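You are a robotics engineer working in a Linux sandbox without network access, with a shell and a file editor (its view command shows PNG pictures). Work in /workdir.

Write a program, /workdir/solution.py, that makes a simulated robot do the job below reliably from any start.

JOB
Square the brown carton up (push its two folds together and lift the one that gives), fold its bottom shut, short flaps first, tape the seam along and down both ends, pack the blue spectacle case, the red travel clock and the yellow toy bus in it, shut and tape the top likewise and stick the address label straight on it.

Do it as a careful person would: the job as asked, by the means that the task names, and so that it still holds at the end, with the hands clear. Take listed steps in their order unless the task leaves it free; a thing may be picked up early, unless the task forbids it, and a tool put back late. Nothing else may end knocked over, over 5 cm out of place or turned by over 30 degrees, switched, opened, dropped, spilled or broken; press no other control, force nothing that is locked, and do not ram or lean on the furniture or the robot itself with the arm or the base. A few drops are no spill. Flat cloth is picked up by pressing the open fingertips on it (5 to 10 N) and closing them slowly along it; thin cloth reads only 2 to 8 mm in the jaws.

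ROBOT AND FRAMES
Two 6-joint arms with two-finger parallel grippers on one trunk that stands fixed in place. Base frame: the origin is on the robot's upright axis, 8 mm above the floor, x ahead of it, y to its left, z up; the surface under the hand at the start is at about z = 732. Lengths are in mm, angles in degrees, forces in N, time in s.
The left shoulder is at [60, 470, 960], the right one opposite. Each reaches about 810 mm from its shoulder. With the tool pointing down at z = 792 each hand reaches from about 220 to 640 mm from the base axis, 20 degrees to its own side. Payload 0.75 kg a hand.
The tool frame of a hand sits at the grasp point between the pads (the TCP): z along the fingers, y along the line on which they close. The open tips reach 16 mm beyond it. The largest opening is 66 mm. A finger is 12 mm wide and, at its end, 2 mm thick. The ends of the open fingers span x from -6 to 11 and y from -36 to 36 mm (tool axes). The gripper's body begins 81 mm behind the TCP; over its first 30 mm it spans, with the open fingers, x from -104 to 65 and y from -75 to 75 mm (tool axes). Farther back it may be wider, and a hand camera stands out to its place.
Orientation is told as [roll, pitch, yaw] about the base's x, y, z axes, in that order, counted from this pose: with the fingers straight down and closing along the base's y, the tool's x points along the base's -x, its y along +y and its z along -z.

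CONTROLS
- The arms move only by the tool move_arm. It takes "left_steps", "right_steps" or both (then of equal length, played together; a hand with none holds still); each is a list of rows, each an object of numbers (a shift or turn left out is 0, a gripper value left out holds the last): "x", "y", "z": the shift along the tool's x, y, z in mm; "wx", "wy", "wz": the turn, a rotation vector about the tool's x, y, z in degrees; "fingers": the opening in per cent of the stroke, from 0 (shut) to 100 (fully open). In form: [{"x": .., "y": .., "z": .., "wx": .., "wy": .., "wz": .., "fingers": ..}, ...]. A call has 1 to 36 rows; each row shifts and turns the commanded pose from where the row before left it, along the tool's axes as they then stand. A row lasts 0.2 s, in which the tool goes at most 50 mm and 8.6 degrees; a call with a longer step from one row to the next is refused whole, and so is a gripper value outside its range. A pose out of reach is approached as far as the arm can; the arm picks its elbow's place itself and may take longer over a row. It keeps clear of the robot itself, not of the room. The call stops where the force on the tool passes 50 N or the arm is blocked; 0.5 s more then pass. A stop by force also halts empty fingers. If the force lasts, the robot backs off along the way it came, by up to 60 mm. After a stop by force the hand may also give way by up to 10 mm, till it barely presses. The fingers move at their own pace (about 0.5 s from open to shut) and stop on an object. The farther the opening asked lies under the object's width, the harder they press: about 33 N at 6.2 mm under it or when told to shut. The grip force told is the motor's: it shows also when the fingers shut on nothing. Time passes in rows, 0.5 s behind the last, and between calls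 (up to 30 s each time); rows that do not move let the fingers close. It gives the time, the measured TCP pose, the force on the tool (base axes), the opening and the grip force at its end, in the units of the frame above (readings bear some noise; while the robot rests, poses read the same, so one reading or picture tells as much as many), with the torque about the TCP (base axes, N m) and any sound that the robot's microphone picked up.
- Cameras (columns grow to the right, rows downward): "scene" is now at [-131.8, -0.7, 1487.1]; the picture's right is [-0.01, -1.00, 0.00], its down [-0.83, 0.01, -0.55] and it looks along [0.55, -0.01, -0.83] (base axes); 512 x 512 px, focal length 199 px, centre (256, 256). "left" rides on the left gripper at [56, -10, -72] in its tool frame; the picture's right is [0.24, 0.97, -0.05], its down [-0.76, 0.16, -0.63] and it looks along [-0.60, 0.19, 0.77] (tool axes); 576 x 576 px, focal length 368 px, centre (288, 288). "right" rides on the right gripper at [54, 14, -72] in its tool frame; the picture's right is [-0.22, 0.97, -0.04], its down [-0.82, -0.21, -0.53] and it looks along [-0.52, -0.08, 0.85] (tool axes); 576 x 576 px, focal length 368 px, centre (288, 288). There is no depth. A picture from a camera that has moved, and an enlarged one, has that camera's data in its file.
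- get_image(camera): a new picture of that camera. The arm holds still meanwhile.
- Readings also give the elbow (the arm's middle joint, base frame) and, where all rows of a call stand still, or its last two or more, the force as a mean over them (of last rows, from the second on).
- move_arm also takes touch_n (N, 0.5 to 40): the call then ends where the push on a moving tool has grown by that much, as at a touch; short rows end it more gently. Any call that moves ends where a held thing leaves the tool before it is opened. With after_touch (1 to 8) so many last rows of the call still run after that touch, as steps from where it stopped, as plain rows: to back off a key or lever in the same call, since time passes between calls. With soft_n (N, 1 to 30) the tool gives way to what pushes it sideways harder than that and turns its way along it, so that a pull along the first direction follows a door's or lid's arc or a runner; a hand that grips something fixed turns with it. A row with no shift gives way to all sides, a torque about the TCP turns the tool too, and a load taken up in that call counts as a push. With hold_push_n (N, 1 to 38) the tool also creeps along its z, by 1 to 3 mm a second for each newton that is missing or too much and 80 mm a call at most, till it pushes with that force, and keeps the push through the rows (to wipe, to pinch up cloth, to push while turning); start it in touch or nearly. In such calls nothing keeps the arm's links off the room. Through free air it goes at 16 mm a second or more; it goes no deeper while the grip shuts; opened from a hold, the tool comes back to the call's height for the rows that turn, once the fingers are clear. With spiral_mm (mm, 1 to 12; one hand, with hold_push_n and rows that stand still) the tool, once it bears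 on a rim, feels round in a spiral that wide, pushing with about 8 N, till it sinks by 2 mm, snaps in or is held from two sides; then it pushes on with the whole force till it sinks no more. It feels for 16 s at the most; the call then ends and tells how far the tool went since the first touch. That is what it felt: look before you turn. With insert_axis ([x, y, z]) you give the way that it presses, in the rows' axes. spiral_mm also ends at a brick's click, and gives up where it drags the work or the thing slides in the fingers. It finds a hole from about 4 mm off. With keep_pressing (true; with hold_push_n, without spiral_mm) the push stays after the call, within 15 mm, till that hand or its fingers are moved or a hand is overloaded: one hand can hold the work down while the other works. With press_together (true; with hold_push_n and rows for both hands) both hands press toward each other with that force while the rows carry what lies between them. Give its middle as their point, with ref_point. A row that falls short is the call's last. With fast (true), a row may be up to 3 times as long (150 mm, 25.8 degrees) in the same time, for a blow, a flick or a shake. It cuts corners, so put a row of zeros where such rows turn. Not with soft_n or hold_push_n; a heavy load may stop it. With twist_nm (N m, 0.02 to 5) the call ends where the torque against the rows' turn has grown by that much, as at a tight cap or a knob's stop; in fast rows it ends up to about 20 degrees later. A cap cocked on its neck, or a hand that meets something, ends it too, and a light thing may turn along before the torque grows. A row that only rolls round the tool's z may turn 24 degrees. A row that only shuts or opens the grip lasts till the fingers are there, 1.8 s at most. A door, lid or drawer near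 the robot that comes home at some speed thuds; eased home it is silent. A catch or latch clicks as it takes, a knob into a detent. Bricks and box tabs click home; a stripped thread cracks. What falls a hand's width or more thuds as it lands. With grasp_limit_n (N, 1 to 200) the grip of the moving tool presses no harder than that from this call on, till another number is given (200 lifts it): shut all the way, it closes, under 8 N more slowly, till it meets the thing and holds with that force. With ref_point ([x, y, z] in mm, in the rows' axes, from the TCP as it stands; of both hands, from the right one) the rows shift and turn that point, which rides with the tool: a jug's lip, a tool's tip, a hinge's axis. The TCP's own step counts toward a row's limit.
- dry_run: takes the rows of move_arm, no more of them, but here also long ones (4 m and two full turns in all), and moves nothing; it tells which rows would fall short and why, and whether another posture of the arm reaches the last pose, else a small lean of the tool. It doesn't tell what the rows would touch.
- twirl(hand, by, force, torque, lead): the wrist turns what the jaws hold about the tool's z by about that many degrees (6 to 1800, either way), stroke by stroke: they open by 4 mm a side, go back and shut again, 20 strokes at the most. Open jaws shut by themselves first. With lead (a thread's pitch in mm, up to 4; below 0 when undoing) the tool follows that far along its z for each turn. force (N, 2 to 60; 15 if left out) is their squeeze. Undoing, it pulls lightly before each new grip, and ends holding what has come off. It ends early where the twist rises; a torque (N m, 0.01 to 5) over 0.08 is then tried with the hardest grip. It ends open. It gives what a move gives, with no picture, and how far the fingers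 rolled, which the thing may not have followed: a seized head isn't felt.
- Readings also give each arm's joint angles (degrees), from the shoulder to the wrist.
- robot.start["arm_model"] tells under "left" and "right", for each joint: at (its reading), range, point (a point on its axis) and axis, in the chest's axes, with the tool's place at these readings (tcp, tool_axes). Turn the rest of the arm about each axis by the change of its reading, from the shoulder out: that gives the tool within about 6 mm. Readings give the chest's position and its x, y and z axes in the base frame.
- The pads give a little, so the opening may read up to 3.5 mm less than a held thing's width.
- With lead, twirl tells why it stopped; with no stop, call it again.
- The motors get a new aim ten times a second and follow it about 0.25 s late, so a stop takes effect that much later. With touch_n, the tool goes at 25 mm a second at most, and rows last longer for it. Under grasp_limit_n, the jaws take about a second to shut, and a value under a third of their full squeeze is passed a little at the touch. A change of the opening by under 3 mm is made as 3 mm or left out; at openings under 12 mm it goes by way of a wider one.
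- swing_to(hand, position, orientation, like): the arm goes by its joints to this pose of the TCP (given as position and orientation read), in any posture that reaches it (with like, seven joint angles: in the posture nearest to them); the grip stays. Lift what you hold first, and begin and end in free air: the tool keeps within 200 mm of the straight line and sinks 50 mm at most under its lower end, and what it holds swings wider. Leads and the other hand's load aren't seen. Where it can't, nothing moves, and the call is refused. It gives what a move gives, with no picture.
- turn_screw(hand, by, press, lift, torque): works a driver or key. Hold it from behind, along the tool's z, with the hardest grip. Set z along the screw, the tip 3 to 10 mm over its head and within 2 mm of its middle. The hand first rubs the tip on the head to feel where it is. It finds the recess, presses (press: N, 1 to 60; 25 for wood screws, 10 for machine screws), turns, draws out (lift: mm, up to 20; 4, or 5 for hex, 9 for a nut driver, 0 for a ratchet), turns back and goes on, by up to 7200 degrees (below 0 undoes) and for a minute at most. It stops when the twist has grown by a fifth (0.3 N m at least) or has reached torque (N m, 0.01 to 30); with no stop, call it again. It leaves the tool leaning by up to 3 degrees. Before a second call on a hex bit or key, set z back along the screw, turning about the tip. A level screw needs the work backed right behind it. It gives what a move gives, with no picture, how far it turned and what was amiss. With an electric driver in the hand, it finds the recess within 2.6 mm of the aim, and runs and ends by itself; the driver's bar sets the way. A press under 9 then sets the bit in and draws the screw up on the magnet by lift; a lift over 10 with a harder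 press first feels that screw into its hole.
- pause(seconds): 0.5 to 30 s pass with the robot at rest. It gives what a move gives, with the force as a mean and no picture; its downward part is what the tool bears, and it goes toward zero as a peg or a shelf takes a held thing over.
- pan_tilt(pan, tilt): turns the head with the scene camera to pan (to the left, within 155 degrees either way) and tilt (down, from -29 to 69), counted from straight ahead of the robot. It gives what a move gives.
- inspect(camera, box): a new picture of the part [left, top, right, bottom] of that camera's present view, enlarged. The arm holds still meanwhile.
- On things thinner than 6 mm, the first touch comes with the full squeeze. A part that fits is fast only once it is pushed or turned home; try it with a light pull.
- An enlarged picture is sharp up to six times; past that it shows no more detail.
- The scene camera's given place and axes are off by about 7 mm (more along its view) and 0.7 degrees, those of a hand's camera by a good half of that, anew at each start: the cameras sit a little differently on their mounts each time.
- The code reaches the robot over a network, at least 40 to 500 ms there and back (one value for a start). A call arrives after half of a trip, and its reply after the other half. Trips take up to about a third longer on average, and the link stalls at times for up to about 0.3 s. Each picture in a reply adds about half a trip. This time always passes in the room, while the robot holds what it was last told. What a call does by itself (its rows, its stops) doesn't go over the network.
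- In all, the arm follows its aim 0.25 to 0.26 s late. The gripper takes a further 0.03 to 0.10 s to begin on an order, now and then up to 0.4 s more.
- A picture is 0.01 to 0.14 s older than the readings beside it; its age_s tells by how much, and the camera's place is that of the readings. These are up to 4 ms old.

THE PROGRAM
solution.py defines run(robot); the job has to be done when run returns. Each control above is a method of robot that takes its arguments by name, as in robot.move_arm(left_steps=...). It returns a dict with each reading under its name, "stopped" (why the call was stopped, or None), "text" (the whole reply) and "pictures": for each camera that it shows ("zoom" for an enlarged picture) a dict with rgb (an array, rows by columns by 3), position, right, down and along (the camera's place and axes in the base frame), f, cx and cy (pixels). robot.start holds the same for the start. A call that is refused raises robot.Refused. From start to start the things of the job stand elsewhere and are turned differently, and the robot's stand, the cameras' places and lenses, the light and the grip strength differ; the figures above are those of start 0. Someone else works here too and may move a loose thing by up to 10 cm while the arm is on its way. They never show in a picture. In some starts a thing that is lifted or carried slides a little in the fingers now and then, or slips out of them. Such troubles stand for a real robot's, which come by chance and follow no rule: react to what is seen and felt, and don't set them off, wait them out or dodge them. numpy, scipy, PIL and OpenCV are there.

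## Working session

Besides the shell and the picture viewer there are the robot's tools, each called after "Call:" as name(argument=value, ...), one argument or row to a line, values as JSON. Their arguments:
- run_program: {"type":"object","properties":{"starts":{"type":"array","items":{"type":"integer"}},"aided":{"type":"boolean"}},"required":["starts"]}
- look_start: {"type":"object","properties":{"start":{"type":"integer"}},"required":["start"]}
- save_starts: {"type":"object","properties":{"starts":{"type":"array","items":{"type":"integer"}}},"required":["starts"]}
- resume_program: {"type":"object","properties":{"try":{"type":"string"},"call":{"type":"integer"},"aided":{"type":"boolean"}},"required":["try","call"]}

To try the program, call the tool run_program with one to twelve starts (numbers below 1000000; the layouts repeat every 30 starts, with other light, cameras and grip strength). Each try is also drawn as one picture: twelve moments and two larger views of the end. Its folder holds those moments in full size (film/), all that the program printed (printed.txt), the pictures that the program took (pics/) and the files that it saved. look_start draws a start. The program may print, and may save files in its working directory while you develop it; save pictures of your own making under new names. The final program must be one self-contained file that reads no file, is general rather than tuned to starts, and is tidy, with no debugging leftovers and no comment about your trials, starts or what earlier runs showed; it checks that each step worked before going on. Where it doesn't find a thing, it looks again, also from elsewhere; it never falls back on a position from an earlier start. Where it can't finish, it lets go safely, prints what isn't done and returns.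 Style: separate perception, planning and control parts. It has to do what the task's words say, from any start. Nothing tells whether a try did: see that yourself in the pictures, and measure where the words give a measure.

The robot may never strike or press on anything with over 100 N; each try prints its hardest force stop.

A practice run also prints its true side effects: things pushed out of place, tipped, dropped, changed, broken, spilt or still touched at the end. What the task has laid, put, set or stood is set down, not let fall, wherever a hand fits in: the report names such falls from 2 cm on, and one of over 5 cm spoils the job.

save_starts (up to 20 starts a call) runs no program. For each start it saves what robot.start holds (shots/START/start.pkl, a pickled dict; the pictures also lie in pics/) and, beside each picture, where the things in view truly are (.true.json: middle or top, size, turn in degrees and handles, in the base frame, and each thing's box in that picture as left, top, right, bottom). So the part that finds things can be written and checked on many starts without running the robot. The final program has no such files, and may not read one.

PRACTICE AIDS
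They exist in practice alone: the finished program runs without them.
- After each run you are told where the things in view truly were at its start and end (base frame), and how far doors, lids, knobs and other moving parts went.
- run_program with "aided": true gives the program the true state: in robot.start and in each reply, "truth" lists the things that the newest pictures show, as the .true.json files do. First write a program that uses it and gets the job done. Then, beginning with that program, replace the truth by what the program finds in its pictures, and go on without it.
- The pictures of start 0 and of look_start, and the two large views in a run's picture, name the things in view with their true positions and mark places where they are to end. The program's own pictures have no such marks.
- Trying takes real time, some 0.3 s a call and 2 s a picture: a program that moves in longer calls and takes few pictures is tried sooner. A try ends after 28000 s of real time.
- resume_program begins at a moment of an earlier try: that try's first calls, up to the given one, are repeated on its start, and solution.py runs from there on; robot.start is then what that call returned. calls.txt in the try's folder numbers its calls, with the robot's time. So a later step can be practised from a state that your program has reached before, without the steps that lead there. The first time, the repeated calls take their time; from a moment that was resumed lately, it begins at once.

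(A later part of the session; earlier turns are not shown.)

```bash
cd /workdir; cat src/g_scene.py; cat src/z_dev.py
```

```text
# ======================================================================================
# Perception: the whole scene
# ======================================================================================

ITEMS = (CASE, BUS, CLOCK)
# The parts of the tape's way: their x and their z in the carton's rim frame.
SEAM, LEFT_END, RIGHT_END = (steps(96, 6), [BOARD]), ([-END], range(-50, -3)), ([END], range(-46, -3))


def tape_contrast(picture, carton, xs, zs):
    """How much warmer the colour is than on the board to either side, at each point of a part of the tape's way."""
    pixels = picture.project(carton.rim.at(grid(xs, zs, (-42, -12, 0, 12, 42))[:, (0, 2, 1)]))
    across = sample(Colours(picture, carton.middle).warmth, pixels).reshape(-1, 5)
    return across[:, 1:4].max(1) - across[:, ::4].max(1)


def shows_tape(picture, carton, part):
    contrast = tape_contrast(picture, carton, *part)
    log('tape', f0(100 * np.percentile(contrast, (0, 50, 100))))
    return np.median(contrast) > 0.15 and contrast.min() > 0.07


class Scene:
    """Where everything was last seen. `view(point, reach)` takes a picture."""

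    def __init__(self, calibration, view):
        self.calibration, self.view = calibration, view
        self.things, self.carton = {}, None
        self.taken, self.gun_droops = set(), False

    @property
    def table(self):
        return self.calibration.table

    @property
    def feeder(self):
        return Box(self.things[LABEL].pose, vec(-36, -60, 0), vec(86, 60, FEEDER_HEIGHT))

    @property
    def overhang(self):
        """The label's free end, and the room that it may droop into."""
        return Box(self.things[LABEL].pose, vec(-58, -38, 48), vec(0, 38, FEEDER_HEIGHT))

    def solids(self, kind):
        return self.things[kind].solids() + ([self.feeder.corners()] if kind is LABEL else [])

    def edge_distance(self, points):
        """How far inside the table's edges each point lies."""
        return (TABLE.high - np.abs(self.things[TABLE].pose.local(points)))[..., :2].min(-1)

    def places(self, middle, reach, step):
        places = area(vec(*middle[:2], self.table), reach, reach, step)
        return places[self.edge_distance(places) > 10]

    def fixtures(self):
        """Boxes round all that has to stay where it is, but for the gun."""
        leaflet = self.things[LEAFLET].pose
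        board = Box(leaflet @ Pose(np.zeros(3), rot_y(30)), vec(-3, -213, -80), vec(150, 213, 304))
        return [board, self.feeder, self.overhang, ROBOT_PLATE, *ARM_BASES]

    def boxes(self, but=()):
        loose = self.lying(kind for kind in (GUN, *ITEMS) if kind not in but)
        return self.fixtures() + [box for thing in loose for box in thing.boxes()]

    def imagined(self, carton=None, without=None):
        """The scene with the carton elsewhere, or without an item."""
        scene = copy.copy(self)
        scene.carton, scene.taken = carton or self.carton, self.taken | {without}
        return scene

    def lying(self, kinds):
        """Those of some things that are known to lie on the table."""
        return [self.things[kind] for kind in kinds if kind in self.things and kind not in self.taken]

    def top(self, lowered=0.0):
        return Box(upright(0, 0, self.table - lowered, 0), vec(-2e3, -2e3, -500), vec(2e3, 2e3, 0))

    def survey(self):
        """Find what is on the table; gives the name of the first thing that is missing, but for the items."""
        def find(finder, kind, places):
            thing = self._masked(finder, kind).find(kind, places)
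            self.things.update({kind: thing} if thing else {})
            return thing

        self.things, self.carton, ahead = {}, None, vec(480, -170, self.table)
        whole = Finder(self.view(ahead, 860), ahead)
        whole.edges.ignore(grown(whole.picture.hidden, 8))
        for kind, offset, reach in ((LEAFLET, (160, -130, 0), (200, 380)), (TABLE, (80, -10, 0), (170, 320))):
            if not find(whole, kind, area(ahead + offset, *reach, 8)):
                return kind.name
        left, right = (Finder(self.view(point, reach), point) for point, reach in
                       zip(self.things[TABLE].pose.at([(-130, 330, 0), (-130, -200, 0)]), (400, 460)))
        for finder, kind in ((left, LABEL), (left, CASE), (left, CLOCK), (left, BUS), (right, GUN)):
            if not find(finder, kind, self.places(finder.near, 440, 6)) and kind not in ITEMS:
                return kind.name
        edges = self._masked(right, Carton).edges
        edges.ignore_grain()
        self.carton = match_carton(edges, Carton.flat(upright(*right.near + (-30, 250, 0), -90)), 280, 60, 0, 0)
        return None if edges.quality(self.carton.lines(edges.picture))[0] > 0.17 else 'carton'

    def _masked(self, finder, sought):
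        """A finder that is blind to the things other than the one sought."""
        others = set(self.things) - self.taken - {TABLE, sought}
        finder.ignore([solid for other in others for solid in self.solids(other)])
        finder.ignore(self.carton.solids() if self.carton else [])
        return finder

    def is_gone(self, kind):
        """Whether a thing's outline is missing where the hand leaves it in view."""
        thing = self.things[kind]
        finder = self._masked(Finder(self.view(thing.middle, 130 + 0.4 * thing.size[0]), thing.middle), kind)
        quality, length = finder.edges.quality(thing.lines(finder.picture))
        log('there', round(quality, 2), round(length))
        return length > 40 and quality < 0.18

    def find_in(self, picture, kind, near, reach):
        """Find a thing in a picture, within some mm of a point."""
        finder, places = self._masked(Finder(picture, near), kind), self.places(near, reach, 5)
        found = [finder.find(each, places) for each in (GUNS if kind is GUN else [kind])]
        log('fits', [each and round(each.score, 2) for each in found])
        thing = max(filter(None, found), key=lambda each: each.score, default=None)
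        if thing:
            old, alike = self.things.get(kind, thing), {CLOCK: 90, CASE: 180, BUS: 180}.get(kind, 360)
            yaw = old.pose.yaw + wrap(thing.pose.yaw - old.pose.yaw, alike)
            self.things[kind] = thing = thing._replace(pose=upright(*thing.pose.p, yaw))
        log('found', kind.name, thing and (f0(thing.middle), round(thing.pose.yaw), round(thing.score, 2)))
        return thing

    def suppose_under(self, kind, point):
        """Take a thing to have fallen from a point."""
        if kind in self.things:
            thing = self.things[kind]
            self.things[kind] = thing._replace(pose=thing.pose.shifted((point - thing.middle) * (1, 1, 0)))

    def look_for(self, kind):
        """Find a thing again: near where it was, else farther off and then in a closer picture."""
        def look(reach):
            old = self.things[kind]
            return self.find_in(self.view(old.middle, reach + 0.4 * old.size[0]), kind, old.middle, reach)

        was, found = self.things[kind], look(130)
        if found and norm(found.middle - was.middle) < 90:
            return found
        return (look(320) or found) and (look(60) or self.things[kind])

    def look_at_gun(self, guess):
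        """The pose of the gun in the hand, where it can turn about the jaws and slide between them."""
        def build(v):
            turned = guess @ Pose(GUN_GRIP + v[:3], from_rotvec(v[3:])) @ upright(*-GUN_GRIP, 0)
            return Thing(GUN.face, turned, np.ones(3), 0)

        def judge(v, level):
            return finder.score(build(v), level) - ((v / (90, 20, 60, 20, 400, 60)) ** 2).sum()

        middle = guess.at((200, 0, 30))
        finder = Finder(self.view(middle, 230), middle)
        starts = [(judge(v, 0), *v) for v in grid(steps(10, 10), [0], steps(6, 6), [0], steps(48, 3), steps(6, 6))]
        values, score = max((climb(judge, start, (4, 3, 4, 3, 3, 2)) for start in distinct(starts, 3, 8)),
                            key=lambda fit: fit[1])
        log('gun', f1(values), round(score, 2))
        return build(values).pose if score > 0.6 else None

    def _paper(self, picture, near):
        """The mask of what shows of the leaflet, whose drawings of cartons are not to be taken for the real one."""
        scale, leaflet = picture.scale(near), picture.cover(self.things[LEAFLET].solids())
        return grown(grown(leaflet & (Colours(picture, near).pale > 0.7), 40 * scale), -46 * scale)

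    def _is_carton(self, edges, carton, guess):
        """A shut carton shows few edges. They will do if it is just where it is expected, or if its tape shows."""
        quality, length = edges.quality(carton.lines(edges.picture))
        expected = np.all(np.less(carton.base.gap(guess.base), (12, 6)))
        possible = Blocks(self.fixtures()).gaps(carton.outline()).min() > -20
        known = carton.shut and (expected or np.median(tape_contrast(edges.picture, carton, *SEAM)) > 0.2)
        return possible and quality > (0.05 if known else 0.17) and length > 450

    def look_at_carton(self, guess, shear=10, bend=0, shapes=()):
        """Find the carton near a guess, else farther from it; of several possible shapes, the one that fits best."""
        for reach, turn in ((119, 32), (252, 64)):
            picture = self.view(guess.middle, 160 + reach)
            edges = Edges(picture, guess.middle)
            edges.ignore(self._paper(picture, guess.middle))
            edges.ignore_grain()
            fits = sorted((match_carton(edges, shape, reach, turn, shear, 0) for shape in shapes),
                          key=lambda fit: -edges.total(fit.lines(picture).counted_once(picture), 1))
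            for fit in fits[:2] or [guess]:
                carton = match_carton(edges, fit, reach, turn, shear, 0 if fit.shut else bend)
                if self._is_carton(edges, carton, guess):
                    self.carton = carton
                    return carton
        return None

    def seam_is_taped(self):
        """Whether there is tape along the seam and down the left end."""
        picture = self.view(self.carton.middle, 180)
        return all(shows_tape(picture, self.carton, part) for part in (SEAM, LEFT_END))

    def is_packed(self, kind):
        """Whether an item was last over the open carton, and its colour shows inside."""
        carton = self.carton
        if carton.box.distance(self.things[kind].middle) > 30:
            return False
        picture = self.view(carton.middle, 180)
        colours = Colours(picture, carton.middle)
        inside = picture.project(carton.base.at(grid(steps(100, 3), steps(66, 3), (50,))))
        walls = picture.project(np.vstack([carton.hinge(k).at(grid(steps(50, 10), [0], (-30, -20, -10))) for k in range(4)]))
        board = np.percentile(sample(colours.yellowness, walls), 80)
        shown = {CASE: sample(colours.blue, inside) > 0.3, CLOCK: sample(colours.red, inside) > 0.9,
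                 BUS: sample(colours.yellowness, inside) > board + 0.27}
        log('packed', [int(v.sum()) for v in shown.values()])
        return shown[kind].sum() > 35

    def look_at_label(self, guess):
        """The label's pose on the carton's top, or None. It is told by the part that no fingers hold up."""
        flat_part = Kind(LABEL.name, [grid((-15, LABEL_LENGTH / 2), (-LABEL_WIDTH / 2, LABEL_WIDTH / 2), (0,))],
                         {'pale': grid((-5, 20, 50), (-32, 32), (0,))}, guess.yaw + steps(40, 8), 0.7)
        label = Finder(self.view(guess.p, 180), guess.p).find(flat_part, area(guess.at((21, 0, 0)), 45, 45, 5))
        log('label', label and (f1(guess.local(label.pose.p)), round(label.pose.yaw - guess.yaw, 1), round(label.score, 2)))
        return label and label.pose




# ------------------------------------------------------------------ development harness
import pickle, json, base64, time, sys, zlib
from PIL import Image
LOG=open('log.txt','w',buffering=1)
def f1(v): return np.round(np.asarray(v, float), 1).tolist()
def f0(v): return np.round(np.asarray(v, float)).astype(int).tolist()
_print=print
def log(*a): _print(*a,file=LOG)
def print(*a): log('PRINT',*a); _print(*a)
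def plain(o):
    return pickle.dumps(o)
class Spy:
    def __init__(s,robot,n=0):
        s.r=robot; s.n=n; s.start=robot.start; s.Refused=robot.Refused; s.T={}; s.t=robot.start.get('clock',0); s.fresh={}
    def __getattr__(s,name):
        def call(**k):
            try: r=getattr(s.r,name)(**k)
            except s.Refused as e:
                s.n+=1; log(f'#{s.n} REFUSED',name,e); raise
            s.n+=1; s.t=r.get('clock',s.t)
            t=r.get('truth') or []
            if r.get('pictures'):
                s.fresh={x['name']:x for x in (t['things'] if isinstance(t,dict) else t)}; s.T.update(s.fresh)
            extra=[l for l in r['text'].split('\n') if 'reach' in l or 'heard' in l]
            if r['stopped'] or extra: log(f'#{s.n} !!',name,(r['stopped'] or '')[:150],[e[:170] for e in extra])
            return r
        return call
def short(n): return ''.join(w[0] for w in n.split()[2:])
def truth_line(T):
    c=T.get('brown carton',{})
    return ' '.join(f"{short(n)}={t['now']:.0f}" for n,t in sorted(T.items()) if 'now' in t and abs(t['now'])>1.5)+f" {c.get('centre','')} {c.get('yaw','')} {c.get('tilt','')}"
def save_pic(rig,p,tag):
    name=f'p{rig.robot.n:03d}_{tag}'
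    Image.fromarray(p.rgb).save(name+'.png')
    pickle.dump(dict(cam=tuple(p.camera),f=p.focal,c=p.centre,hidden=np.packbits(p.hidden) if getattr(p,'hidden',None) is not None else None,truth=rig.robot.fresh,table=rig.calibration.table,errors=rig.calibration.errors,
        arms={h:(a.q_read,a.width) for h,a in rig.arms.items()}),open(name+'.pkl','wb'))
_raw,_view,_move=Rig.raw_view,Rig.view,Rig.move
def _raw2(s,*a):
    p=_raw(s,*a)
    if sys._getframe(1).f_code.co_name!='view': save_pic(s,p,'raw')
    return p
def _view2(s,*a):
    dump(JOB,s.robot.n)
    p=_view(s,*a); f=sys._getframe(1); tag=f.f_code.co_name.strip('<>_'); save_pic(s,p,tag); log(f'#{s.robot.n} t={s.robot.t:.0f} view {tag}<{f.f_back.f_code.co_name}',truth_line(s.robot.fresh)); return p
def _move2(s,*a,**k):
    ok=_move(s,*a,**k); f=sys._getframe(1)
    if f.f_code.co_name in ('grip','shift'): f=f.f_back
    if f.f_code.co_name!='travel' or max(norm(x.shortfall) for h,x in s.arms.items() if h in k)>8:
        log(f'#{s.robot.n} {f.f_code.co_name}',*[f"{h[0].upper()} {f0(x.tip)} sf{f0(x.shortfall)} F{f0(x.force)} w{x.width:.0f}".replace(', ',',') for h,x in s.arms.items() if h in k])
    return ok
_hv=Rig.hand_view
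def _hv2(s,side):
    dump(JOB,s.robot.n); p=_hv(s,side); save_pic(s,p,'hand'); log(f'#{s.robot.n} hand view'); return p
Rig.hand_view=_hv2
_view2.__name__='view'
Rig.raw_view,Rig.view,Rig.move=_raw2,_view2,_move2

class _P(pickle.Pickler):
    def persistent_id(s,o):
        if isinstance(o,Spy): return 'robot'
        if isinstance(o,Kind) or (isinstance(o,type) and globals().get(o.__name__) is o): return next(k for k,v in globals().items() if v is o)
class _U(pickle.Unpickler):
    def persistent_load(s,k): return s.spy if k=='robot' else globals()[k]
def dump(job,name):
    job.rig.wide_view.rgb=job.rig.wide_view.rgb[:,:1]*0
    with open(f'cp_{name}.pkl','wb') as f: _P(f).dump((job.rig.robot.n,job.__dict__))
def checkpoint(job,name):
    dump(job,name)
    log(f'== {name} done #{job.rig.robot.n} t={job.rig.robot.t:.0f}')
_look=Scene.look_at_carton; _quality=Edges.quality
def _quality2(s,l):
    r=_quality(s,l); s.last=r; Edges.last=r; return r
def _look2(s,*a,**k):
    c=_look(s,*a,**k); pickle.dump([[tuple(x.base),*x[1:]] for x in (a[0],c or a[0])]+[{n:v for n,v in k.items() if n!='shapes'}],open(f'p{s.view.__self__.robot.n:03d}.fit','wb'))
    log('  carton q=%.2f len=%.0f'%Edges.last,*((f0(c.panels()[0].corners().mean(0)),'yaw %.1f corner %.1f'%(c.base.yaw,c.corner),f0(c.flaps)) if c else ('NONE',))); return c
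Scene.look_at_carton=_look2; Edges.quality=_quality2
def run(robot):
    import io, traceback
    global JOB
    spy=Spy(robot); job=JOB=Job(spy)
    if STATE:
        loaded=[]
        for st in STATE:
            u=_U(io.BytesIO(zlib.decompress(base64.b64decode(st)))); u.spy=spy; loaded.append(u.load())
        spy.n,d=min(loaded,key=lambda x:sum(np.abs(x[1]['arms'][h].q_read-job.arms[h].q_read).sum()+np.abs(x[1]['arms'][h].force-job.arms[h].force).sum()*.01 for h in SIDES)); job.__dict__.update(d); log('resumed at',spy.n)
        for a in job.arms.values(): a.__dict__.setdefault('opening',a.width)
        job.scene.__dict__.setdefault('gun_droops',False)
    for name in DEV_STEPS:
        try: (getattr(job,name) if hasattr(job,name) else lambda: globals()[name](job))()
        except Exception as e:
            log(traceback.format_exc()); print('FAILED',name,f'#{spy.n}',repr(e)[:150]); break
        checkpoint(job,name)
```

```bash
cd /workdir; bash dev/s.sh 112_start15 tape_bottom | head -90
```

```text
## 112_start15
== tape_bottom done #288 t=747
#290 t=753 view  [282,-135,868] -41 90
  carton q=0.32 len=1252 [277,-132,865] yaw -40.5 corner 87 [90,90,90,90]
site [289,3,-44] bus
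#291 t=753 view look<look_for  [282,-135,868] -41 90
fits [None]
found toy bus None
#292 t=753 view look<look_for  [282,-135,868] -41 90
fits [np.float64(0.83)]
found toy bus ([258,42,764],-103,np.float64(0.83))
#293 t=753 view look<look_for  [282,-135,868] -41 90
fits [None]
found toy bus None
#294 t=753 view look<look_for  [282,-135,868] -41 90
fits [np.float64(1.26)]
found spectacle case ([406,176,763],-16,np.float64(1.26))
#296 t=774 view is_gone<straddle [282,-135,868] -41 90
there 0.56 305
#297 straddle L [405,173,757] sf[1,2,0] F[2,0,1] w66
#298 grasp L [405,173,756] sf[1,3,0] F[0,-1,5] w52
#299 pick_up L [406,173,807] sf[0,3,-1] F[0,0,-2] w52
#301 set_down L [405,173,765] sf[0,2,0] F[0,-1,0] w52
#302 set_down L [404,174,760] sf[1,1,0] F[0,0,0] w52
#303 set_down L [405,173,756] sf[0,2,-1] F[0,1,2] w52
#304 release L [405,173,756] sf[0,2,-1] F[1,0,1] w52
#305 release L [405,174,755] sf[0,1,0] F[0,0,1] w66
#306 withdraw L [405,173,817] sf[0,2,-2] F[0,-1,-1] w66
#308 t=796 view look<look_for  [282,-135,868] -41 90
fits [np.float64(1.25)]
found spectacle case ([405,173,763],-15,np.float64(1.25))
PRINT Once more,since the toy bus had to be pulled nearer.
#309 t=796 view look<look_for  [282,-135,868] -41 90
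fits [None]
found toy bus None
#310 t=796 view look<look_for  [282,-135,868] -41 90
fits [np.float64(0.89)]
found toy bus ([293,196,763],-107,np.float64(0.89))
#311 t=796 view look<look_for  [282,-135,868] -41 90
fits [None]
found toy bus None
#313 t=804 view is_gone<straddle [282,-135,868] -41 90
there 0.16 281
PRINT Once more,since the toy bus is not where it was.
#315 t=808 view look<look_for  [282,-135,868] -41 90
fits [None]
found toy bus None
#316 t=808 view look<look_for  [282,-135,868] -41 90
fits [np.float64(0.86)]
found toy bus ([272,101,763],-105,np.float64(0.86))
#317 t=808 view look<look_for  [282,-135,868] -41 90
fits [None]
found toy bus None
#319 t=816 view is_gone<straddle [282,-135,868] -41 90
there 0.18 306
PRINT Once more,since the toy bus is not where it was.
#321 t=821 view look<look_for  [282,-135,868] -41 90
fits [None]
found toy bus None
#322 t=821 view look<look_for  [282,-135,868] -41 90
fits [np.float64(0.85)]
found toy bus ([263,68,764],-103,np.float64(0.85))
#323 t=821 view look<look_for  [282,-135,868] -41 90
fits [None]
found toy bus None
#325 t=828 view is_gone<straddle [282,-135,868] -41 90
there 0.23 243
#326 straddle L [262,64,764] sf[3,1,0] F[-1,-2,1] w66
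#327 grasp L [263,64,763] sf[2,0,1] F[0,1,1] w0
#328 release L [263,64,763] sf[2,0,1] F[-1,0,1] w0
#329 release L [263,64,763] sf[2,0,1] F[0,1,0] w66
PRINT Once more,since the left hand has missed or lost what it was to hold.
#332 t=848 view look<look_for  [282,-135,868] -41 90
fits [None]
found toy bus None
#333 t=848 view look<look_for  [282,-135,868] -41 90
fits [np.float64(0.89)]
found toy bus ([293,196,764],-105,np.float64(0.89))
#334 t=848 view look<look_for  [282,-135,868] -41 90
fits [None]
found toy bus None
#336 t=855 view is_gone<straddle [282,-135,868] -41 90
there 0.18 294
PRINT Once more,since the toy bus is not where it was.
#338 t=860 view look<look_for  [282,-135,868] -41 90
fits [None]
found toy bus None
#339 t=860 view look<look_for  [282,-135,868] -41 90
fits [np.float64(0.88)]
found toy bus ([291,196,764],-109,np.float64(0.88))
```

```bash
cd /workdir; cat src/e_things.py; cd dev; OMP_NUM_THREADS=1 python3 mont.py 2 700 ../runs/112_start15/p291_look.png ../runs/112_start15/p292_look.png
```

```text
# ======================================================================================
# Perception: the rigid things on the table
# ======================================================================================

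def rounded_block(low, high, radius):
    octant = np.array([unit(v) for v in itertools.product((0, 1), repeat=3) if any(v)])
    signs = box_corners((-1, -1, -1), (1, 1, 1))
    inner = box_corners(np.add(low, radius), np.subtract(high, radius))
    return (inner[:, None] + radius * signs[:, None] * octant).reshape(-1, 3)


def drum(x, y, radius, *heights):
    turn = np.arange(0, 360, 15)
    return np.vstack([np.column_stack([x + radius * cos(turn), y + radius * sin(turn), 0 * turn + z]) for z in heights])


class Kind:
    """What a thing looks like: convex solids in its own frame (origin on the table), and coloured spots."""

    def __init__(self, name, solids, spots, yaws, least, varies=False):
        self.name, self.solids, self.yaws, self.least, self.varies = name, solids, yaws, least, varies
        self.spots = {colour: np.array(points, float) for colour, points in spots.items()}
        self.low, self.high = np.vstack(solids).min(0) * (1, 1, 0), np.vstack(solids).max(0)
        self.spacing = float(np.clip(norm(self.high - self.low) / 22, 5, 30))
        self.parts = [np.vstack(solids)]

    def seen_from(self, eye):
        """What it looks like from a point in its own frame."""
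        return self


CASE = Kind('spectacle case', [rounded_block((-76, -27.4, 0), (76, 27.4, 36), 14)],
            {'glossy_blue': grid((-55, -20, 20, 55), (-14, 14), (34,))}, np.arange(-90, 90, 10), 0.75, varies=True)
CLOCK = Kind('travel clock', [drum(0, 0, 23.5, 26), rounded_block((-27.3, -27.3, 0), (27.3, 27.3, 26), 5)],
             {'pale': drum(0, 0, 14, 26)[::4], 'red': grid((-23, 23), (-23, 23), (24,))},
             np.arange(-45, 45, 15), 0.7, varies=True)
BUS = Kind('toy bus', [drum(x, 9, 9, 17, 21) @ rot_x(90).T for x in (-30, 30)]
           + [rounded_block((-50, -18.5, 6), (50, 18.5, 40), 4)],
           {'dark': grid((-33, -27, 27, 33), (-20,), (9,)), 'warm': grid((-35, 0, 35), (-9, 9), (40,))},
           np.arange(-180, 180, 10), 0.8, varies=True)
LABEL_LENGTH, LABEL_WIDTH, FEEDER_HEIGHT = 114.0, 76.0, 75.0
LABEL = Kind('address label', [grid((-57, 57), (-38, 38), (FEEDER_HEIGHT,))],
             {'pale': grid((-50, -10, 15, 50), (-32, 32), (FEEDER_HEIGHT,)),
              'dark': grid((0, 40, 66), (-47, 47), (FEEDER_HEIGHT,))}, np.arange(-80, 81, 8), 0.9)
LEAFLET = Kind('leaflet', [np.array([(x, y, z) for x, z in ((0, 3), (150, 264)) for y in (-210, 210)], float)],
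               {'pale': [(150 * t, y, 264 * t) for t in (0.1, 0.35, 0.6) for y in (-190, 0, 190)]},
               np.arange(-40, 41, 4), 0.7)
TABLE = Kind('table', [grid((-350, 350), (-636, 636), (0,))], {}, np.arange(-24, 25, 1), 0.04)
ROLLER, ROLLER_RADIUS = vec(292, -27, 31), 13.0
HUB, GUN_GRIP = vec(184, 29, 55), vec(105, 0, 29)


class Gun(Kind):
    """The tape gun as it rests on one of its sides. In its own frame x runs from the handle to the roller."""

    PLATE = np.array([(111, 40, 0), (113, -15, 0), (291, -33, 0), (297, -24, 0), (216, 43, 0)], float)
    BODY = [drum(*HUB[:2], 53.2, 6, 55), np.array([(231, 55, 8), (231, 55, 55), (281, -33, 8), (281, -33, 55)], float),
            drum(*ROLLER[:2], 12.2, 8, 55), rounded_block((0, -13, 11), (127, 13, 47), 6)]

    def __init__(self, slope, roll):
        def faces(z):
            return [drum(*HUB[:2], 37.5, z), drum(*HUB[:2], 53.5, z), drum(*ROLLER[:2], 12.5, z)]

        def look(nearest, **spots):
            return ('tape gun', [self.rest.at(solid) for solid in nearest + self.BODY],
                    {colour: self.rest.at(points) for colour, points in spots.items()}, np.arange(-180, 180, 6), 0.85)

        axes, handle = rot_y(-slope) @ rot_x(roll), grid((15, 40, 65), (0,), (29,))
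        self.rest = Pose(-(np.vstack([self.PLATE, *self.BODY]) @ axes[2]).min() * UP, axes)
        super().__init__(*look([], glossy_red=handle, amber=drum(*HUB[:2], 45, 30)[::3]))
        self.face = Kind(*look(faces(55), glossy_red=np.vstack([handle, drum(*HUB[:2], 25, 55)[::3]])))
        self.back = Kind(*look([self.PLATE, *faces(6)], glossy_red=handle))
        crossed = [np.clip(self.BODY[0], HUB - reach, HUB + reach) for reach in ((54, 36, 55), (36, 54, 55))]
        self.parts = list(map(self.rest.at, [*crossed, *self.BODY[2:], box_corners((120, -20, 0), (280, 10, 58))]))
        self.handle_width = np.abs(axes[1]) @ (0, 26, 41)

    def seen_from(self, eye):
        facing = unit(self.rest.local(eye) - GUN_GRIP)[2]
        return self.face if facing > 0.2 else self.back if facing < -0.2 else self


GUNS = GUN, GUN_ON_FACE, GUN_ON_ROLL, GUN_ON_ROLLER = Gun(0, 0), Gun(3, 177), Gun(22, -90), Gun(5, 90)
GUN_TIPPED = Gun(8, -102)       # from its face so far that it comes to rest on its roll


class Thing(namedtuple('Thing', 'kind pose stretch score')):
    """A thing as found: where it lies, and how much longer, wider and higher it is than its kind."""

    @property
    def key(self):
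        """Its kind, whichever side it rests on."""
        return GUN if isinstance(self.kind, Gun) else self.kind

    def solids(self):
        return [self.pose.at(solid * self.stretch) for solid in self.kind.solids]

    def seen_in(self, picture):
        return self._replace(kind=self.kind.seen_from(self.pose.local(picture.camera.p)))

    def lines(self, picture):
        return silhouettes(picture, self.seen_in(picture).solids(), self.kind.spacing)

    @property
    def size(self):
        return (self.kind.high - self.kind.low) * self.stretch

    @property
    def box(self):
        return Box(self.pose, self.kind.low * self.stretch, self.kind.high * self.stretch)

    def boxes(self):
        """Blocks that stand on the table and hold its parts."""
        parts = [part * self.stretch for part in self.kind.parts]
        return [Box(self.pose, part.min(0) * (1, 1, 0), part.max(0)) for part in parts]

    def outline(self):
        return np.vstack([edge_points(box.corners()) for box in self.boxes()])

    @property
    def middle(self):
        return self.box.corners().mean(0)

    def turns(self):
        """An item in each of the frames in which it has the same shape."""
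        return [self._replace(pose=self.pose @ upright(0, 0, 0, turn))
                for turn in range(0, 360, 90 if self.kind is CLOCK else 180)]


class Finder:
    """Looks for things in one picture."""

    def __init__(self, picture, near):
        self.picture, self.near = picture, near
        self.edges, self.colours = Edges(picture, near), Colours(picture, near)

    def ignore(self, solids):
        self.edges.ignore(self.picture.cover(solids, 2))

    def tint(self, thing, shifts=np.zeros((1, 3))):
        shares = []
        for colour, spots in thing.seen_in(self.picture).kind.spots.items():
            pixels = self.picture.project(thing.pose.at(spots * thing.stretch) + shifts[:, None])
            seen = sample(self.edges.unseen, pixels) < 0.5
            values = sample(getattr(self.colours, colour), pixels) * seen
            shares.append(values.sum(-1) / np.maximum(seen.sum(-1), 0.6 * len(spots)))
        return np.prod(shares, 0) ** (1 / len(shares)) if shares else np.zeros(len(shifts))

    def score(self, thing, level):
        return float(self.edges.mean(thing.lines(self.picture), level) + 0.7 * self.tint(thing)[0])

    def candidates(self, kind, places, count):
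        """The likeliest (x, y, yaw) for a thing whose middle lies at one of some places."""
        found = []
        for yaw in kind.yaws:
            origin = places.mean(0) - rot_z(yaw) @ ((kind.low + kind.high) / 2 * (1, 1, 0))
            thing, shifts = Thing(kind, upright(*origin, yaw), np.ones(3), 0), places - places.mean(0)
            tint = self.tint(thing, shifts)
            shifts, tint = shifts[tint >= 0.6 * tint.max()], tint[tint >= 0.6 * tint.max()]
            scores = self.edges.mean(thing.lines(self.picture), 0, shifts) + 0.7 * tint
            found += [(scores[k], *(origin + shifts[k])[:2], yaw) for k in np.argsort(-scores)[:6]]
        return distinct(found, 15, count)

    def find(self, kind, places, count=3):
        """The best match for a kind of thing about some places on a level, or None."""
        def build(v, score=0.0):
            return Thing(kind, upright(v[0], v[1], places[0, 2], v[2]), vec(v[3], v[3], v[4]), score)

        def judge(v, level):
            return self.score(build(v), level) - 3 * ((v[3] - 1) ** 2 + (v[4] - 1) ** 2)

        turn = 0.5 * (kind.yaws[1] - kind.yaws[0])
        strides = (4, 4, turn, 0.05 * kind.varies, 0.08 * kind.varies)
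        fits = [climb(judge, (*start, 1, 1), strides) for start in self.candidates(kind, places, count)]
        values, score = max(fits, key=lambda fit: fit[1])
        return build(values, score) if score >= kind.least else None


def area(middle, reach_x, reach_y, step):
    return grid(steps(reach_x, step), steps(reach_y, step), (0,)) + middle
```

View /workdir/tmp/m.png

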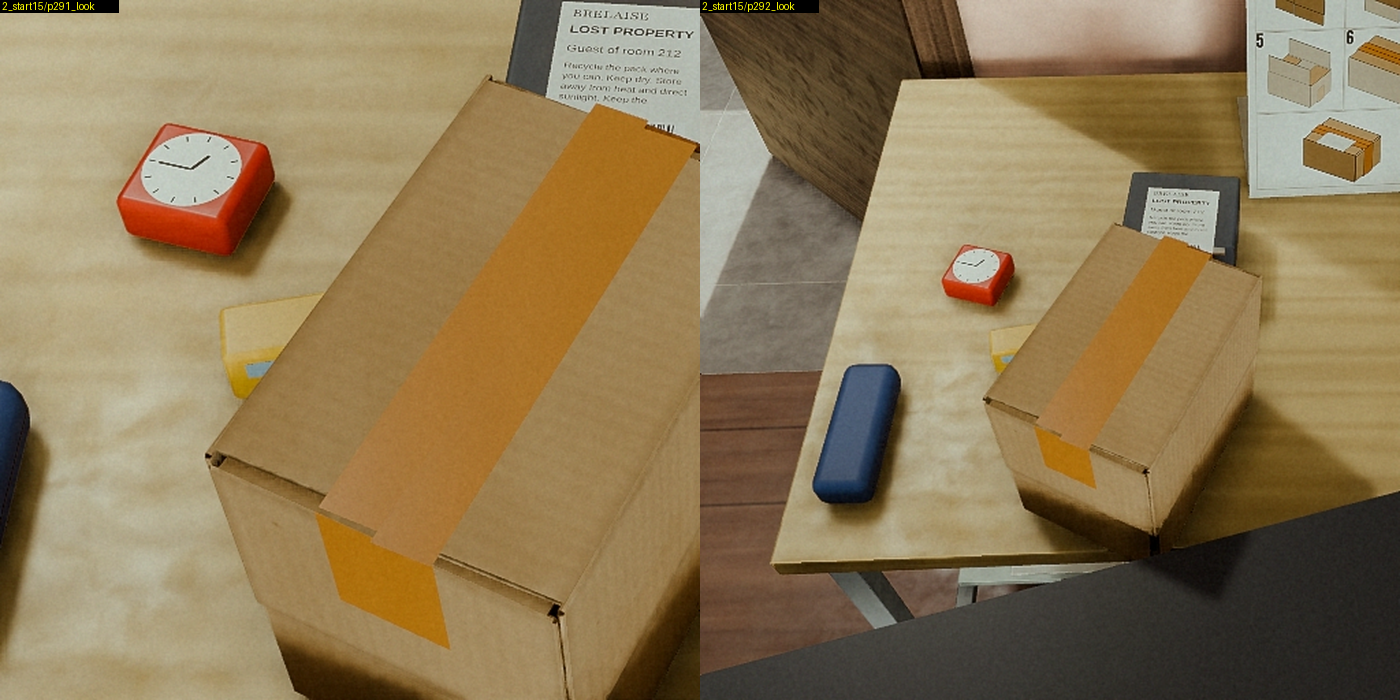

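```bash
cd /workdir; cat dev/cp.py; for k in 'toy bus' 'travel clock' 'spectacle case'; do echo $k; cat runs/{09,10,11}*/log.txt | grep "^found $k (" | sed 's/.*float64(\([0-9.]*\)).*/\1/' | awk '{printf "%.1f\n",$1}' | sort | uniq -c | tr '\n' ';'; echo; done; cat src/d_match.py
```

```text
import sys; sys.path.insert(0,'/workdir/dev')
import lib
from lib import *
class _U(pickle.Unpickler):
    def persistent_load(s,k): return None if k=='robot' else getattr(lib,k)
def load_job(run,name):
    n,d=_U(open(glob.glob(f'/workdir/runs/{run}/cp_{name}.pkl')[0],'rb')).load(); j=Job.__new__(Job); j.__dict__.update(d); j.scene.__dict__.setdefault("gun_droops",False); return j
toy bus
      5 0.8;     12 0.9;      7 1.0;     39 1.1;     29 1.2;
travel clock
     12 1.1;     24 1.2;      3 1.3;
spectacle case
     12 1.2;     38 1.3;
# ======================================================================================
# Perception: matching drawn edges to a picture
# ======================================================================================

class Lines(namedtuple('Lines', 'points along')):
    """Short pieces of edges in space: their middles, and their directions times their lengths."""

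    @classmethod
    def between(cls, starts, ends, spacing):
        starts, spans = np.asarray(starts, float), np.asarray(ends, float) - starts
        counts = np.maximum(np.round(np.linalg.norm(spans, axis=1) / spacing), 1).astype(int)
        edge = np.repeat(np.arange(len(counts)), counts)
        index = np.arange(len(edge)) - np.repeat(np.cumsum(counts) - counts, counts)
        along = spans[edge] / counts[edge, None]
        return cls(starts[edge] + (index[:, None] + 0.5) * along, along)

    @classmethod
    def joined(cls, parts):
        return cls(*map(np.vstack, zip(*parts)))

    def where(self, keep):
        return Lines(self.points[keep], self.along[keep])

    def counted_once(self, picture, blur=3.0):
        """The pieces shortened where several of them fall on the same place of a picture."""
        scale = picture.scale(self.points.mean(0))
        middle, end = (picture.project(points) @ (1, 1j) / scale for points in (self.points, self.points + self.along))
        length = np.abs(end - middle) + 1e-6
        way = (end - middle + 1e-9) / length
        offset = (middle - middle[:, None]) * way.conj()[:, None]
        shared = np.clip((length + length[:, None]) / 2 - np.abs(offset.real), 0, np.minimum(length, length[:, None]))
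        apart = (offset.imag / blur) ** 2 + ((way * way.conj()[:, None]).imag / 0.25) ** 2
        count = (shared * np.exp(-np.minimum(apart / 2, 20))).sum(1) / length
        return Lines(self.points, self.along / np.maximum(count, 1)[:, None])


def silhouettes(picture, solids, spacing):
    """The outlines of convex solids, of which each hides those after it."""
    parts, nearer = [], []
    for corners in solids:
        pixels = picture.project(corners)
        order = cv2.convexHull(pixels.astype(np.float32), returnPoints=False).ravel()
        lines = Lines.between(corners[order], corners[np.roll(order, -1)], spacing)
        for ring in nearer:
            side, offset = np.roll(ring, -1, 0) - ring, picture.project(lines.points)[:, None] - ring
            cross = side[:, 0] * offset[..., 1] - side[:, 1] * offset[..., 0]
            lines = lines.where((cross > 0).any(1) & (cross < 0).any(1))
        parts.append(lines)
        nearer.append(pixels[order])
    return Lines.joined(parts)


class Edges:
    """How well a picture shows an edge, for each pixel and each of eight directions, at three blurs."""

    BLURS = (5.0, 2.2, 0.8)     # mm
    CHANCE = 0.2                # what plain surfaces score

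    def __init__(self, picture, near):
        self.picture, self.scale = picture, picture.scale(near)
        level = np.log(cv2.GaussianBlur(picture.rgb.astype(np.float32), (0, 0), 0.9) + 30)
        grey = level.mean(2, keepdims=True)
        level = grey + 1.6 * (level - grey)
        gx, gy = (cv2.Scharr(level, -1, *order) / 32 for order in ((1, 0), (0, 1)))
        xx, xy, yy = (gx * gx).mean(2), (gx * gy).mean(2), (gy * gy).mean(2)
        change = [np.sqrt(np.maximum(cos(a) ** 2 * xx + sin(2 * a) * xy + sin(a) ** 2 * yy, 0))
                  for a in np.arange(8) * 22.5]
        across = [np.maximum(change[(k + 4) % 8] - change[k], 0).astype(np.float32) for k in range(8)]
        self.strength = [value / (value + 0.03) for value in across]
        self.unseen = np.zeros(grey.shape[:2], bool)
        self.unseen[[0, -1]] = self.unseen[:, [0, -1]] = True
        self._maps, self._grainy = {}, False
        self.ignore(picture.hidden)

    def ignore(self, mask):
        self.unseen |= mask
        self._maps.clear()

    def ignore_grain(self):
        """Count edges only as far as they stand out from those around them that run the same way."""
        self._grainy = True
        self._maps.clear()

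    def _chance(self, value):
        if not self._grainy:
            return self.CHANCE
        total, seen = (cv2.GaussianBlur(np.float32(each * ~self.unseen), (0, 0), 25 * self.scale) for each in (value, 1))
        return np.maximum(total / np.maximum(seen, 0.05), self.CHANCE)

    def _map(self, level):
        if level not in self._maps:
            blur = max(self.BLURS[level] * self.scale, 0.5)
            disc = cv2.getStructuringElement(cv2.MORPH_ELLIPSE, (2 * int(0.8 * blur) + 1,) * 2)
            maps = []
            for value in self.strength:
                value = cv2.GaussianBlur(np.where(self.unseen, np.float32(0), value), (0, 0), min(blur, 1.0))
                value = cv2.GaussianBlur(cv2.dilate(value, disc), (0, 0), 0.7 * blur) if level < 2 else value
                maps.append(np.where(self.unseen, np.float32(0), value - self._chance(value)))
            self._maps[level] = np.vstack(maps)
        return self._maps[level]

    def read(self, lines, level, shifts=None):
        """Each piece's score (for each shift in space, if any are given) and its length as seen, in mm."""
        pixels = self.picture.project(lines.points)
        along = self.picture.project(lines.points + lines.along) - pixels
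        direction = np.round(np.arctan2(along[:, 1], along[:, 0]) * 8 / np.pi) % 8
        if shifts is not None:
            pixels = self.picture.project(lines.points + shifts[:, None])
        rows, columns = self.unseen.shape
        pixels = np.clip(pixels, 0, (columns - 1, rows - 1))
        pixels[..., 1] += rows * direction
        return sample(self._map(level), pixels), np.linalg.norm(along, axis=1) / self.scale

    def total(self, lines, level, shifts=None):
        values, lengths = self.read(lines, level, shifts)
        return values @ lengths

    def mean(self, lines, level, shifts=None):
        values, lengths = self.read(lines, level, shifts)
        return values @ lengths / max(lengths.sum(), 1.0)

    def quality(self, lines):
        """The mean score of the pieces that are in view, and their length."""
        pixels = self.picture.project(lines.points)
        values, lengths = self.read(lines.where(sample(self.unseen, pixels) < 0.5), 1)
        return float(values @ lengths / max(lengths.sum(), 1.0)), float(lengths.sum())


def climb(score, start, strides, levels=(0, 1, 2)):
    """Raise score(values, level) by ever shorter strides, on ever sharper edges."""
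    values = np.array(start, float)
    for level in levels:
        best = score(values, level)
        for share in ((1.0, 0.5), (0.5, 0.25), (0.25, 0.1))[level]:
            for _ in range(8):
                before = best
                for move in np.diag(share * np.asarray(strides, float))[np.nonzero(strides)]:
                    for trial in (values + move, values - move):
                        value = score(trial, level)
                        if value > best:
                            best, values = value, trial
                            break
                if best == before:
                    break
    return values, best


def distinct(found, apart, count):
    """The best few of some (score, *values) that differ from each other."""
    chosen = []
    for _, *values in sorted(found, reverse=True):
        if len(chosen) < count and all(np.abs(np.subtract(values, other)).max() > apart for other in chosen):
            chosen.append(values)
    return chosen


class Colours:
    """Soft masks of some colours, judged against the surroundings of a point."""

    def __init__(self, picture, near):
        level = np.log(cv2.GaussianBlur(picture.rgb.astype(np.float32), (0, 0), 1.0) + 12)
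        red, warm = level[..., 0] - level[..., 1], level[..., 0] - level[..., 2]
        bright = level.max(2)
        nearby = np.ones((int(44 * picture.scale(near)) | 1,) * 2, np.uint8)
        brightest = cv2.dilate(bright, nearby)
        table = picture.cover([area(near + (50, 0, 0), 150, 150, 150)]) & ~picture.hidden
        self.red = np.clip((red - np.median(red[table]) - 0.15) / 0.35, 0, 1)
        self.warmth, self.yellowness = warm, level[..., 1] - level[..., 2]
        rosy = red - self.yellowness
        pink = np.clip((rosy - np.median(rosy[table]) - 0.12) / 0.2, 0, 1) * np.clip((red - 0.2) / 0.2, 0, 1)
        self.glossy_red = np.maximum(self.red, pink)
        self.blue = np.clip((-warm - 0.05) / 0.3, 0, 1)
        self.glossy_blue = cv2.dilate(self.blue, nearby) * np.clip((np.median(warm[table]) - warm) / 0.25, 0, 1)
        self.dark = np.clip((brightest - bright - 0.2) / 0.4, 0, 1)
        self.warm = np.clip(warm / 0.2, 0, 1) * (1 - self.dark)
        self.pale = np.clip(2 - 2.5 * np.abs(warm) / max(np.median(warm[table]), 0.5), 0, 1) * (1 - self.dark)
        self.amber = np.clip((self.yellowness - np.median(self.yellowness[table])) / 0.3, 0, 1)
```

```bash
cd /workdir/dev; cat > ../tmp/sc.py <<'E'
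import sys; sys.path.insert(0,'/workdir/dev')
from cp import *
import os
out={}
for d in sorted(glob.glob('/workdir/runs/*/cp_get_ready.pkl')):
    r=d.split('/')[-2]
    try: j=load_job(r,'get_ready')
    except Exception as e: continue
    if BUS in j.scene.things: out[r.split('start')[1]]=round(float(j.scene.things[BUS].score),2)
print(sorted(out.items(),key=lambda x:x[1]))
E
OMP_NUM_THREADS=1 python3 ../tmp/sc.py; grep -h -A2 'hand view' ../runs/*/log.txt | grep found | sort | uniq -c | head -20; sed -n '/^def plan_peek/,/^def /p' ../src/i_plan_steps.py; cat sub.py
```

```text
[('1', 0.83), ('8', 1.03), ('3', 1.03), ('23', 1.07), ('22', 1.08), ('15', 1.1), ('17', 1.11), ('10', 1.11), ('16', 1.13), ('5', 1.13), ('29', 1.15), ('14', 1.16), ('20', 1.16), ('2', 1.16), ('7', 1.17), ('18', 1.17), ('11', 1.18), ('28', 1.18), ('21', 1.19), ('24', 1.19), ('0', 1.2), ('12', 1.2), ('25', 1.2), ('27', 1.22), ('4', 1.22), ('9', 1.23), ('6', 1.24), ('13', 1.24), ('26', 1.25), ('19', 1.26)]
      1 found spectacle case ([204, 346, 758], -90, np.float64(1.18))
      1 found spectacle case ([204, 347, 758], -90, np.float64(1.18))
      1 found spectacle case ([205, 347, 758], -90, np.float64(1.18))
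      1 found spectacle case ([206, 343, 758], -90, np.float64(1.15))
      1 found spectacle case ([212, 327, 756], -91, np.float64(1.21))
      1 found spectacle case ([212, 327, 756], 89, np.float64(1.21))
      1 found spectacle case ([212, 327, 756], 89, np.float64(1.22))
      1 found spectacle case ([212, 328, 756], -91, np.float64(1.21))
      1 found tape gun ([615, -182, 760], -144, np.float64(1.05))
      4 found tape gun None
      1 found toy bus ([433, 277, 756], 13, np.float64(1.01))
      1 found toy bus ([433, 279, 756], 15, np.float64(1.01))
def plan_peek(scene, side, spot):
    """A pose from which a hand's camera sees a spot on the table that is hidden from the head's."""
    room = Room(side, scene.boxes() + [scene.carton.box, scene.top(-60)])
    axes = (tool_axes(-SIDES[side] * facing, lean) for facing, lean in around((105, 135, 75, 45), (-10, 5, -25)))
    return room.choose(([Pose(spot - each @ IN_SIGHT, each)] for each in axes), 30)


class FoldGrip(namedtuple('FoldGrip', 'side lean roll rise', defaults=[0.0])):
    """The upper edges of the fingertips, set into one of the lying carton's two folds or a little higher."""

    def edge(self, tool):
        return tool.at((8.2 if self.roll else -1.7, 0, TIP[2]))

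    def pose(self, carton, back=0.0, up=0.0):
        """The tool's pose at the fold, or back and up from it; never lower than with the fingertips on the table."""
        sign = SIDES[self.side]
        spot = carton.tube.at(-sign * (LENGTH * EX + WIDTH * carton.across) / 2) + carton.base.R @ (-sign * back, 0, up)
        spot[2] = max(spot[2], carton.base.p[2] + 10 * sin(self.lean)) + self.rise
        straightened = np.interp(carton.corner, (HALF_OPEN, PAST_SQUARE), (0, 17 * (sign < 0)))
        axes = tool_axes(carton.base.yaw + 90 - 90 * sign, self.lean - straightened, self.roll)
        return Pose(spot - self.edge(Pose(np.zeros(3), axes)), axes)


FOLD_GRIPS = {'left': [FoldGrip('left', lean, 0) for lean in (27, 25, 30)],
              'right': [FoldGrip('right', 20, 180), FoldGrip('right', 28, 0), FoldGrip('right', 15, 180)]}
FOLD_WIDTHS = {'left': 14, 'right': 44}
BACKSTOP = FoldGrip('left', 40, 0, 6)
HALF_OPEN, PAST_SQUARE, OVERBENT = 60.0, 91.0, 135.0


def plan_opening(carton, boxes):
def sub(f,a,b,n=1):
    import glob
    f=glob.glob('/workdir/src/'+f+'*')[0]; s=open(f).read(); assert s.count(a)>=1 and (n==0 or s.count(a)==n),(f,s.count(a),a); open(f,'w').write(s.replace(a,b))
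def between(f,a,b,new):
    import glob
    f=glob.glob('/workdir/src/'+f+'*')[0]; s=open(f).read(); i=s.index(a); j=s.index(b,i+1) if b else len(s); open(f,'w').write(s[:i]+new+s[j:])
```

```bash
cd /workdir; bash dev/s.sh 112_start8 spread_flaps | head -80
```

```text
## 112_start8
== spread_flaps done #254 t=646
#255 t=646 view look<look_for    
fits [np.float64(1.23)]
found spectacle case ([568,256,752],-50,np.float64(1.23))
#257 t=656 view is_gone<straddle   
there 0.53 331
#258 straddle L [564,260,745] sf[1,1,2] F[-1,1,1] w66
#259 grasp L [565,259,745] sf[0,2,1] F[-1,0,1] w52
#260 pick_up L [564,259,794] sf[1,2,2] F[1,0,-3] w52
#261 travel L [440,-89,965] sf[7,3,3] F[-3,5,-2] w52
#263 t=668 view [474,-38,786] -45 90
  carton q=0.31 len=3407 [375,-143,788] yaw -44.8 corner 92.5 [-32,-2,-40,-1]
#264 pack_item L [447,-86,800] sf[0,-1,2] F[0,0,-1] w52
#265 set_down L [455,-94,786] sf[1,-1,3] F[-2,5,-2] w52
#266 set_down L [455,-95,781] sf[1,-1,3] F[-2,4,-1] w52
#267 set_down L [456,-96,779] sf[0,1,0] F[0,0,-1] w52
#268 set_down L [457,-96,774] sf[-1,0,0] F[0,1,-1] w52
#269 set_down L [456,-95,768] sf[0,-1,0] F[-2,5,2] w52
#270 release L [457,-96,769] sf[-1,0,0] F[-1,2,3] w52
#271 release L [457,-95,768] sf[-1,0,0] F[0,2,4] w60
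#272 pack_item L [445,-88,970] sf[2,1,-2] F[-1,0,-2] w60
#274 t=690 view  [476,-36,786] -46 90
  carton q=0.27 len=3655 [376,-140,788] yaw -46.1 corner 92.8 [-32,-2,-40,-1]
#275 t=690 view is_packed<pack_item  [476,-36,786] -46 90
packed [618,0,11]
#276 t=690 view look<look_for  [476,-36,786] -46 90
fits [np.float64(1.01)]
found toy bus ([470,129,752],-66,np.float64(1.01))
#278 t=697 view is_gone<straddle [476,-36,786] -46 90
there 0.44 294
#279 straddle L [473,127,754] sf[0,-1,1] F[0,1,2] w66
#280 grasp L [473,126,754] sf[0,0,0] F[0,1,0] w31
#281 pick_up L [473,126,806] sf[0,0,-2] F[0,-1,-3] w31
#283 t=710 view [476,-36,786] -46 90
  carton q=0.23 len=3352 [376,-140,788] yaw -46.1 corner 92.8 [-32,-2,-40,-1]
#284 pack_item L [421,-122,801] sf[-3,-2,1] F[-3,5,-1] w31
#285 set_down L [419,-120,781] sf[-1,-4,7] F[-3,5,0] w31
#286 set_down L [418,-121,777] sf[0,-3,6] F[-3,4,0] w31
#287 set_down L [417,-122,774] sf[0,-2,3] F[-2,4,2] w31
#288 set_down L [418,-124,774] sf[-1,0,-1] F[-2,3,4] w31
#289 set_down L [417,-122,765] sf[0,-2,3] F[-3,4,0] w31
#290 release L [418,-124,765] sf[-1,-1,3] F[1,-1,2] w31
#291 release L [418,-123,765] sf[0,-2,3] F[-2,3,2] w40
#292 pack_item L [418,-124,970] sf[-1,0,-3] F[1,0,-2] w40
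#294 t=732 view  [473,-37,786] -45 90
  carton q=0.28 len=3767 [376,-143,788] yaw -44.6 corner 93 [-32,-2,-40,-1]
#295 t=732 view is_packed<pack_item  [473,-37,786] -45 90
packed [536,0,33]
#296 t=732 view look<look_for  [473,-37,786] -45 90
fits [None]
found toy bus None
#297 t=732 view look<look_for  [473,-37,786] -45 90
fits [np.float64(0.82)]
found toy bus ([253,-361,754],-102,np.float64(0.82))
#298 t=732 view look<look_for    
fits [None]
found toy bus None
PRINT Once more,since the toy bus is not in the carton.
#299 t=732 view look<look_for    
fits [None]
found toy bus None
#300 t=732 view look<look_for  [473,-37,786] -45 90
fits [np.float64(0.83)]
found toy bus ([253,-358,754],-103,np.float64(0.83))
#301 t=732 view look<look_for    
fits [None]
found toy bus None
#302 t=732 view look<look_for    
fits [None]
found toy bus None
#303 t=732 view look<look_for  [473,-37,786] -45 90
fits [np.float64(0.83)]
found toy bus ([254,-355,754],-102,np.float64(0.83))
#304 t=732 view look<look_for    
fits [None]
found toy bus None
<run_path>.Trouble: the toy bus is out of reach

PRINT FAILED pack #304 Trouble('the toy bus is out of reach')
```

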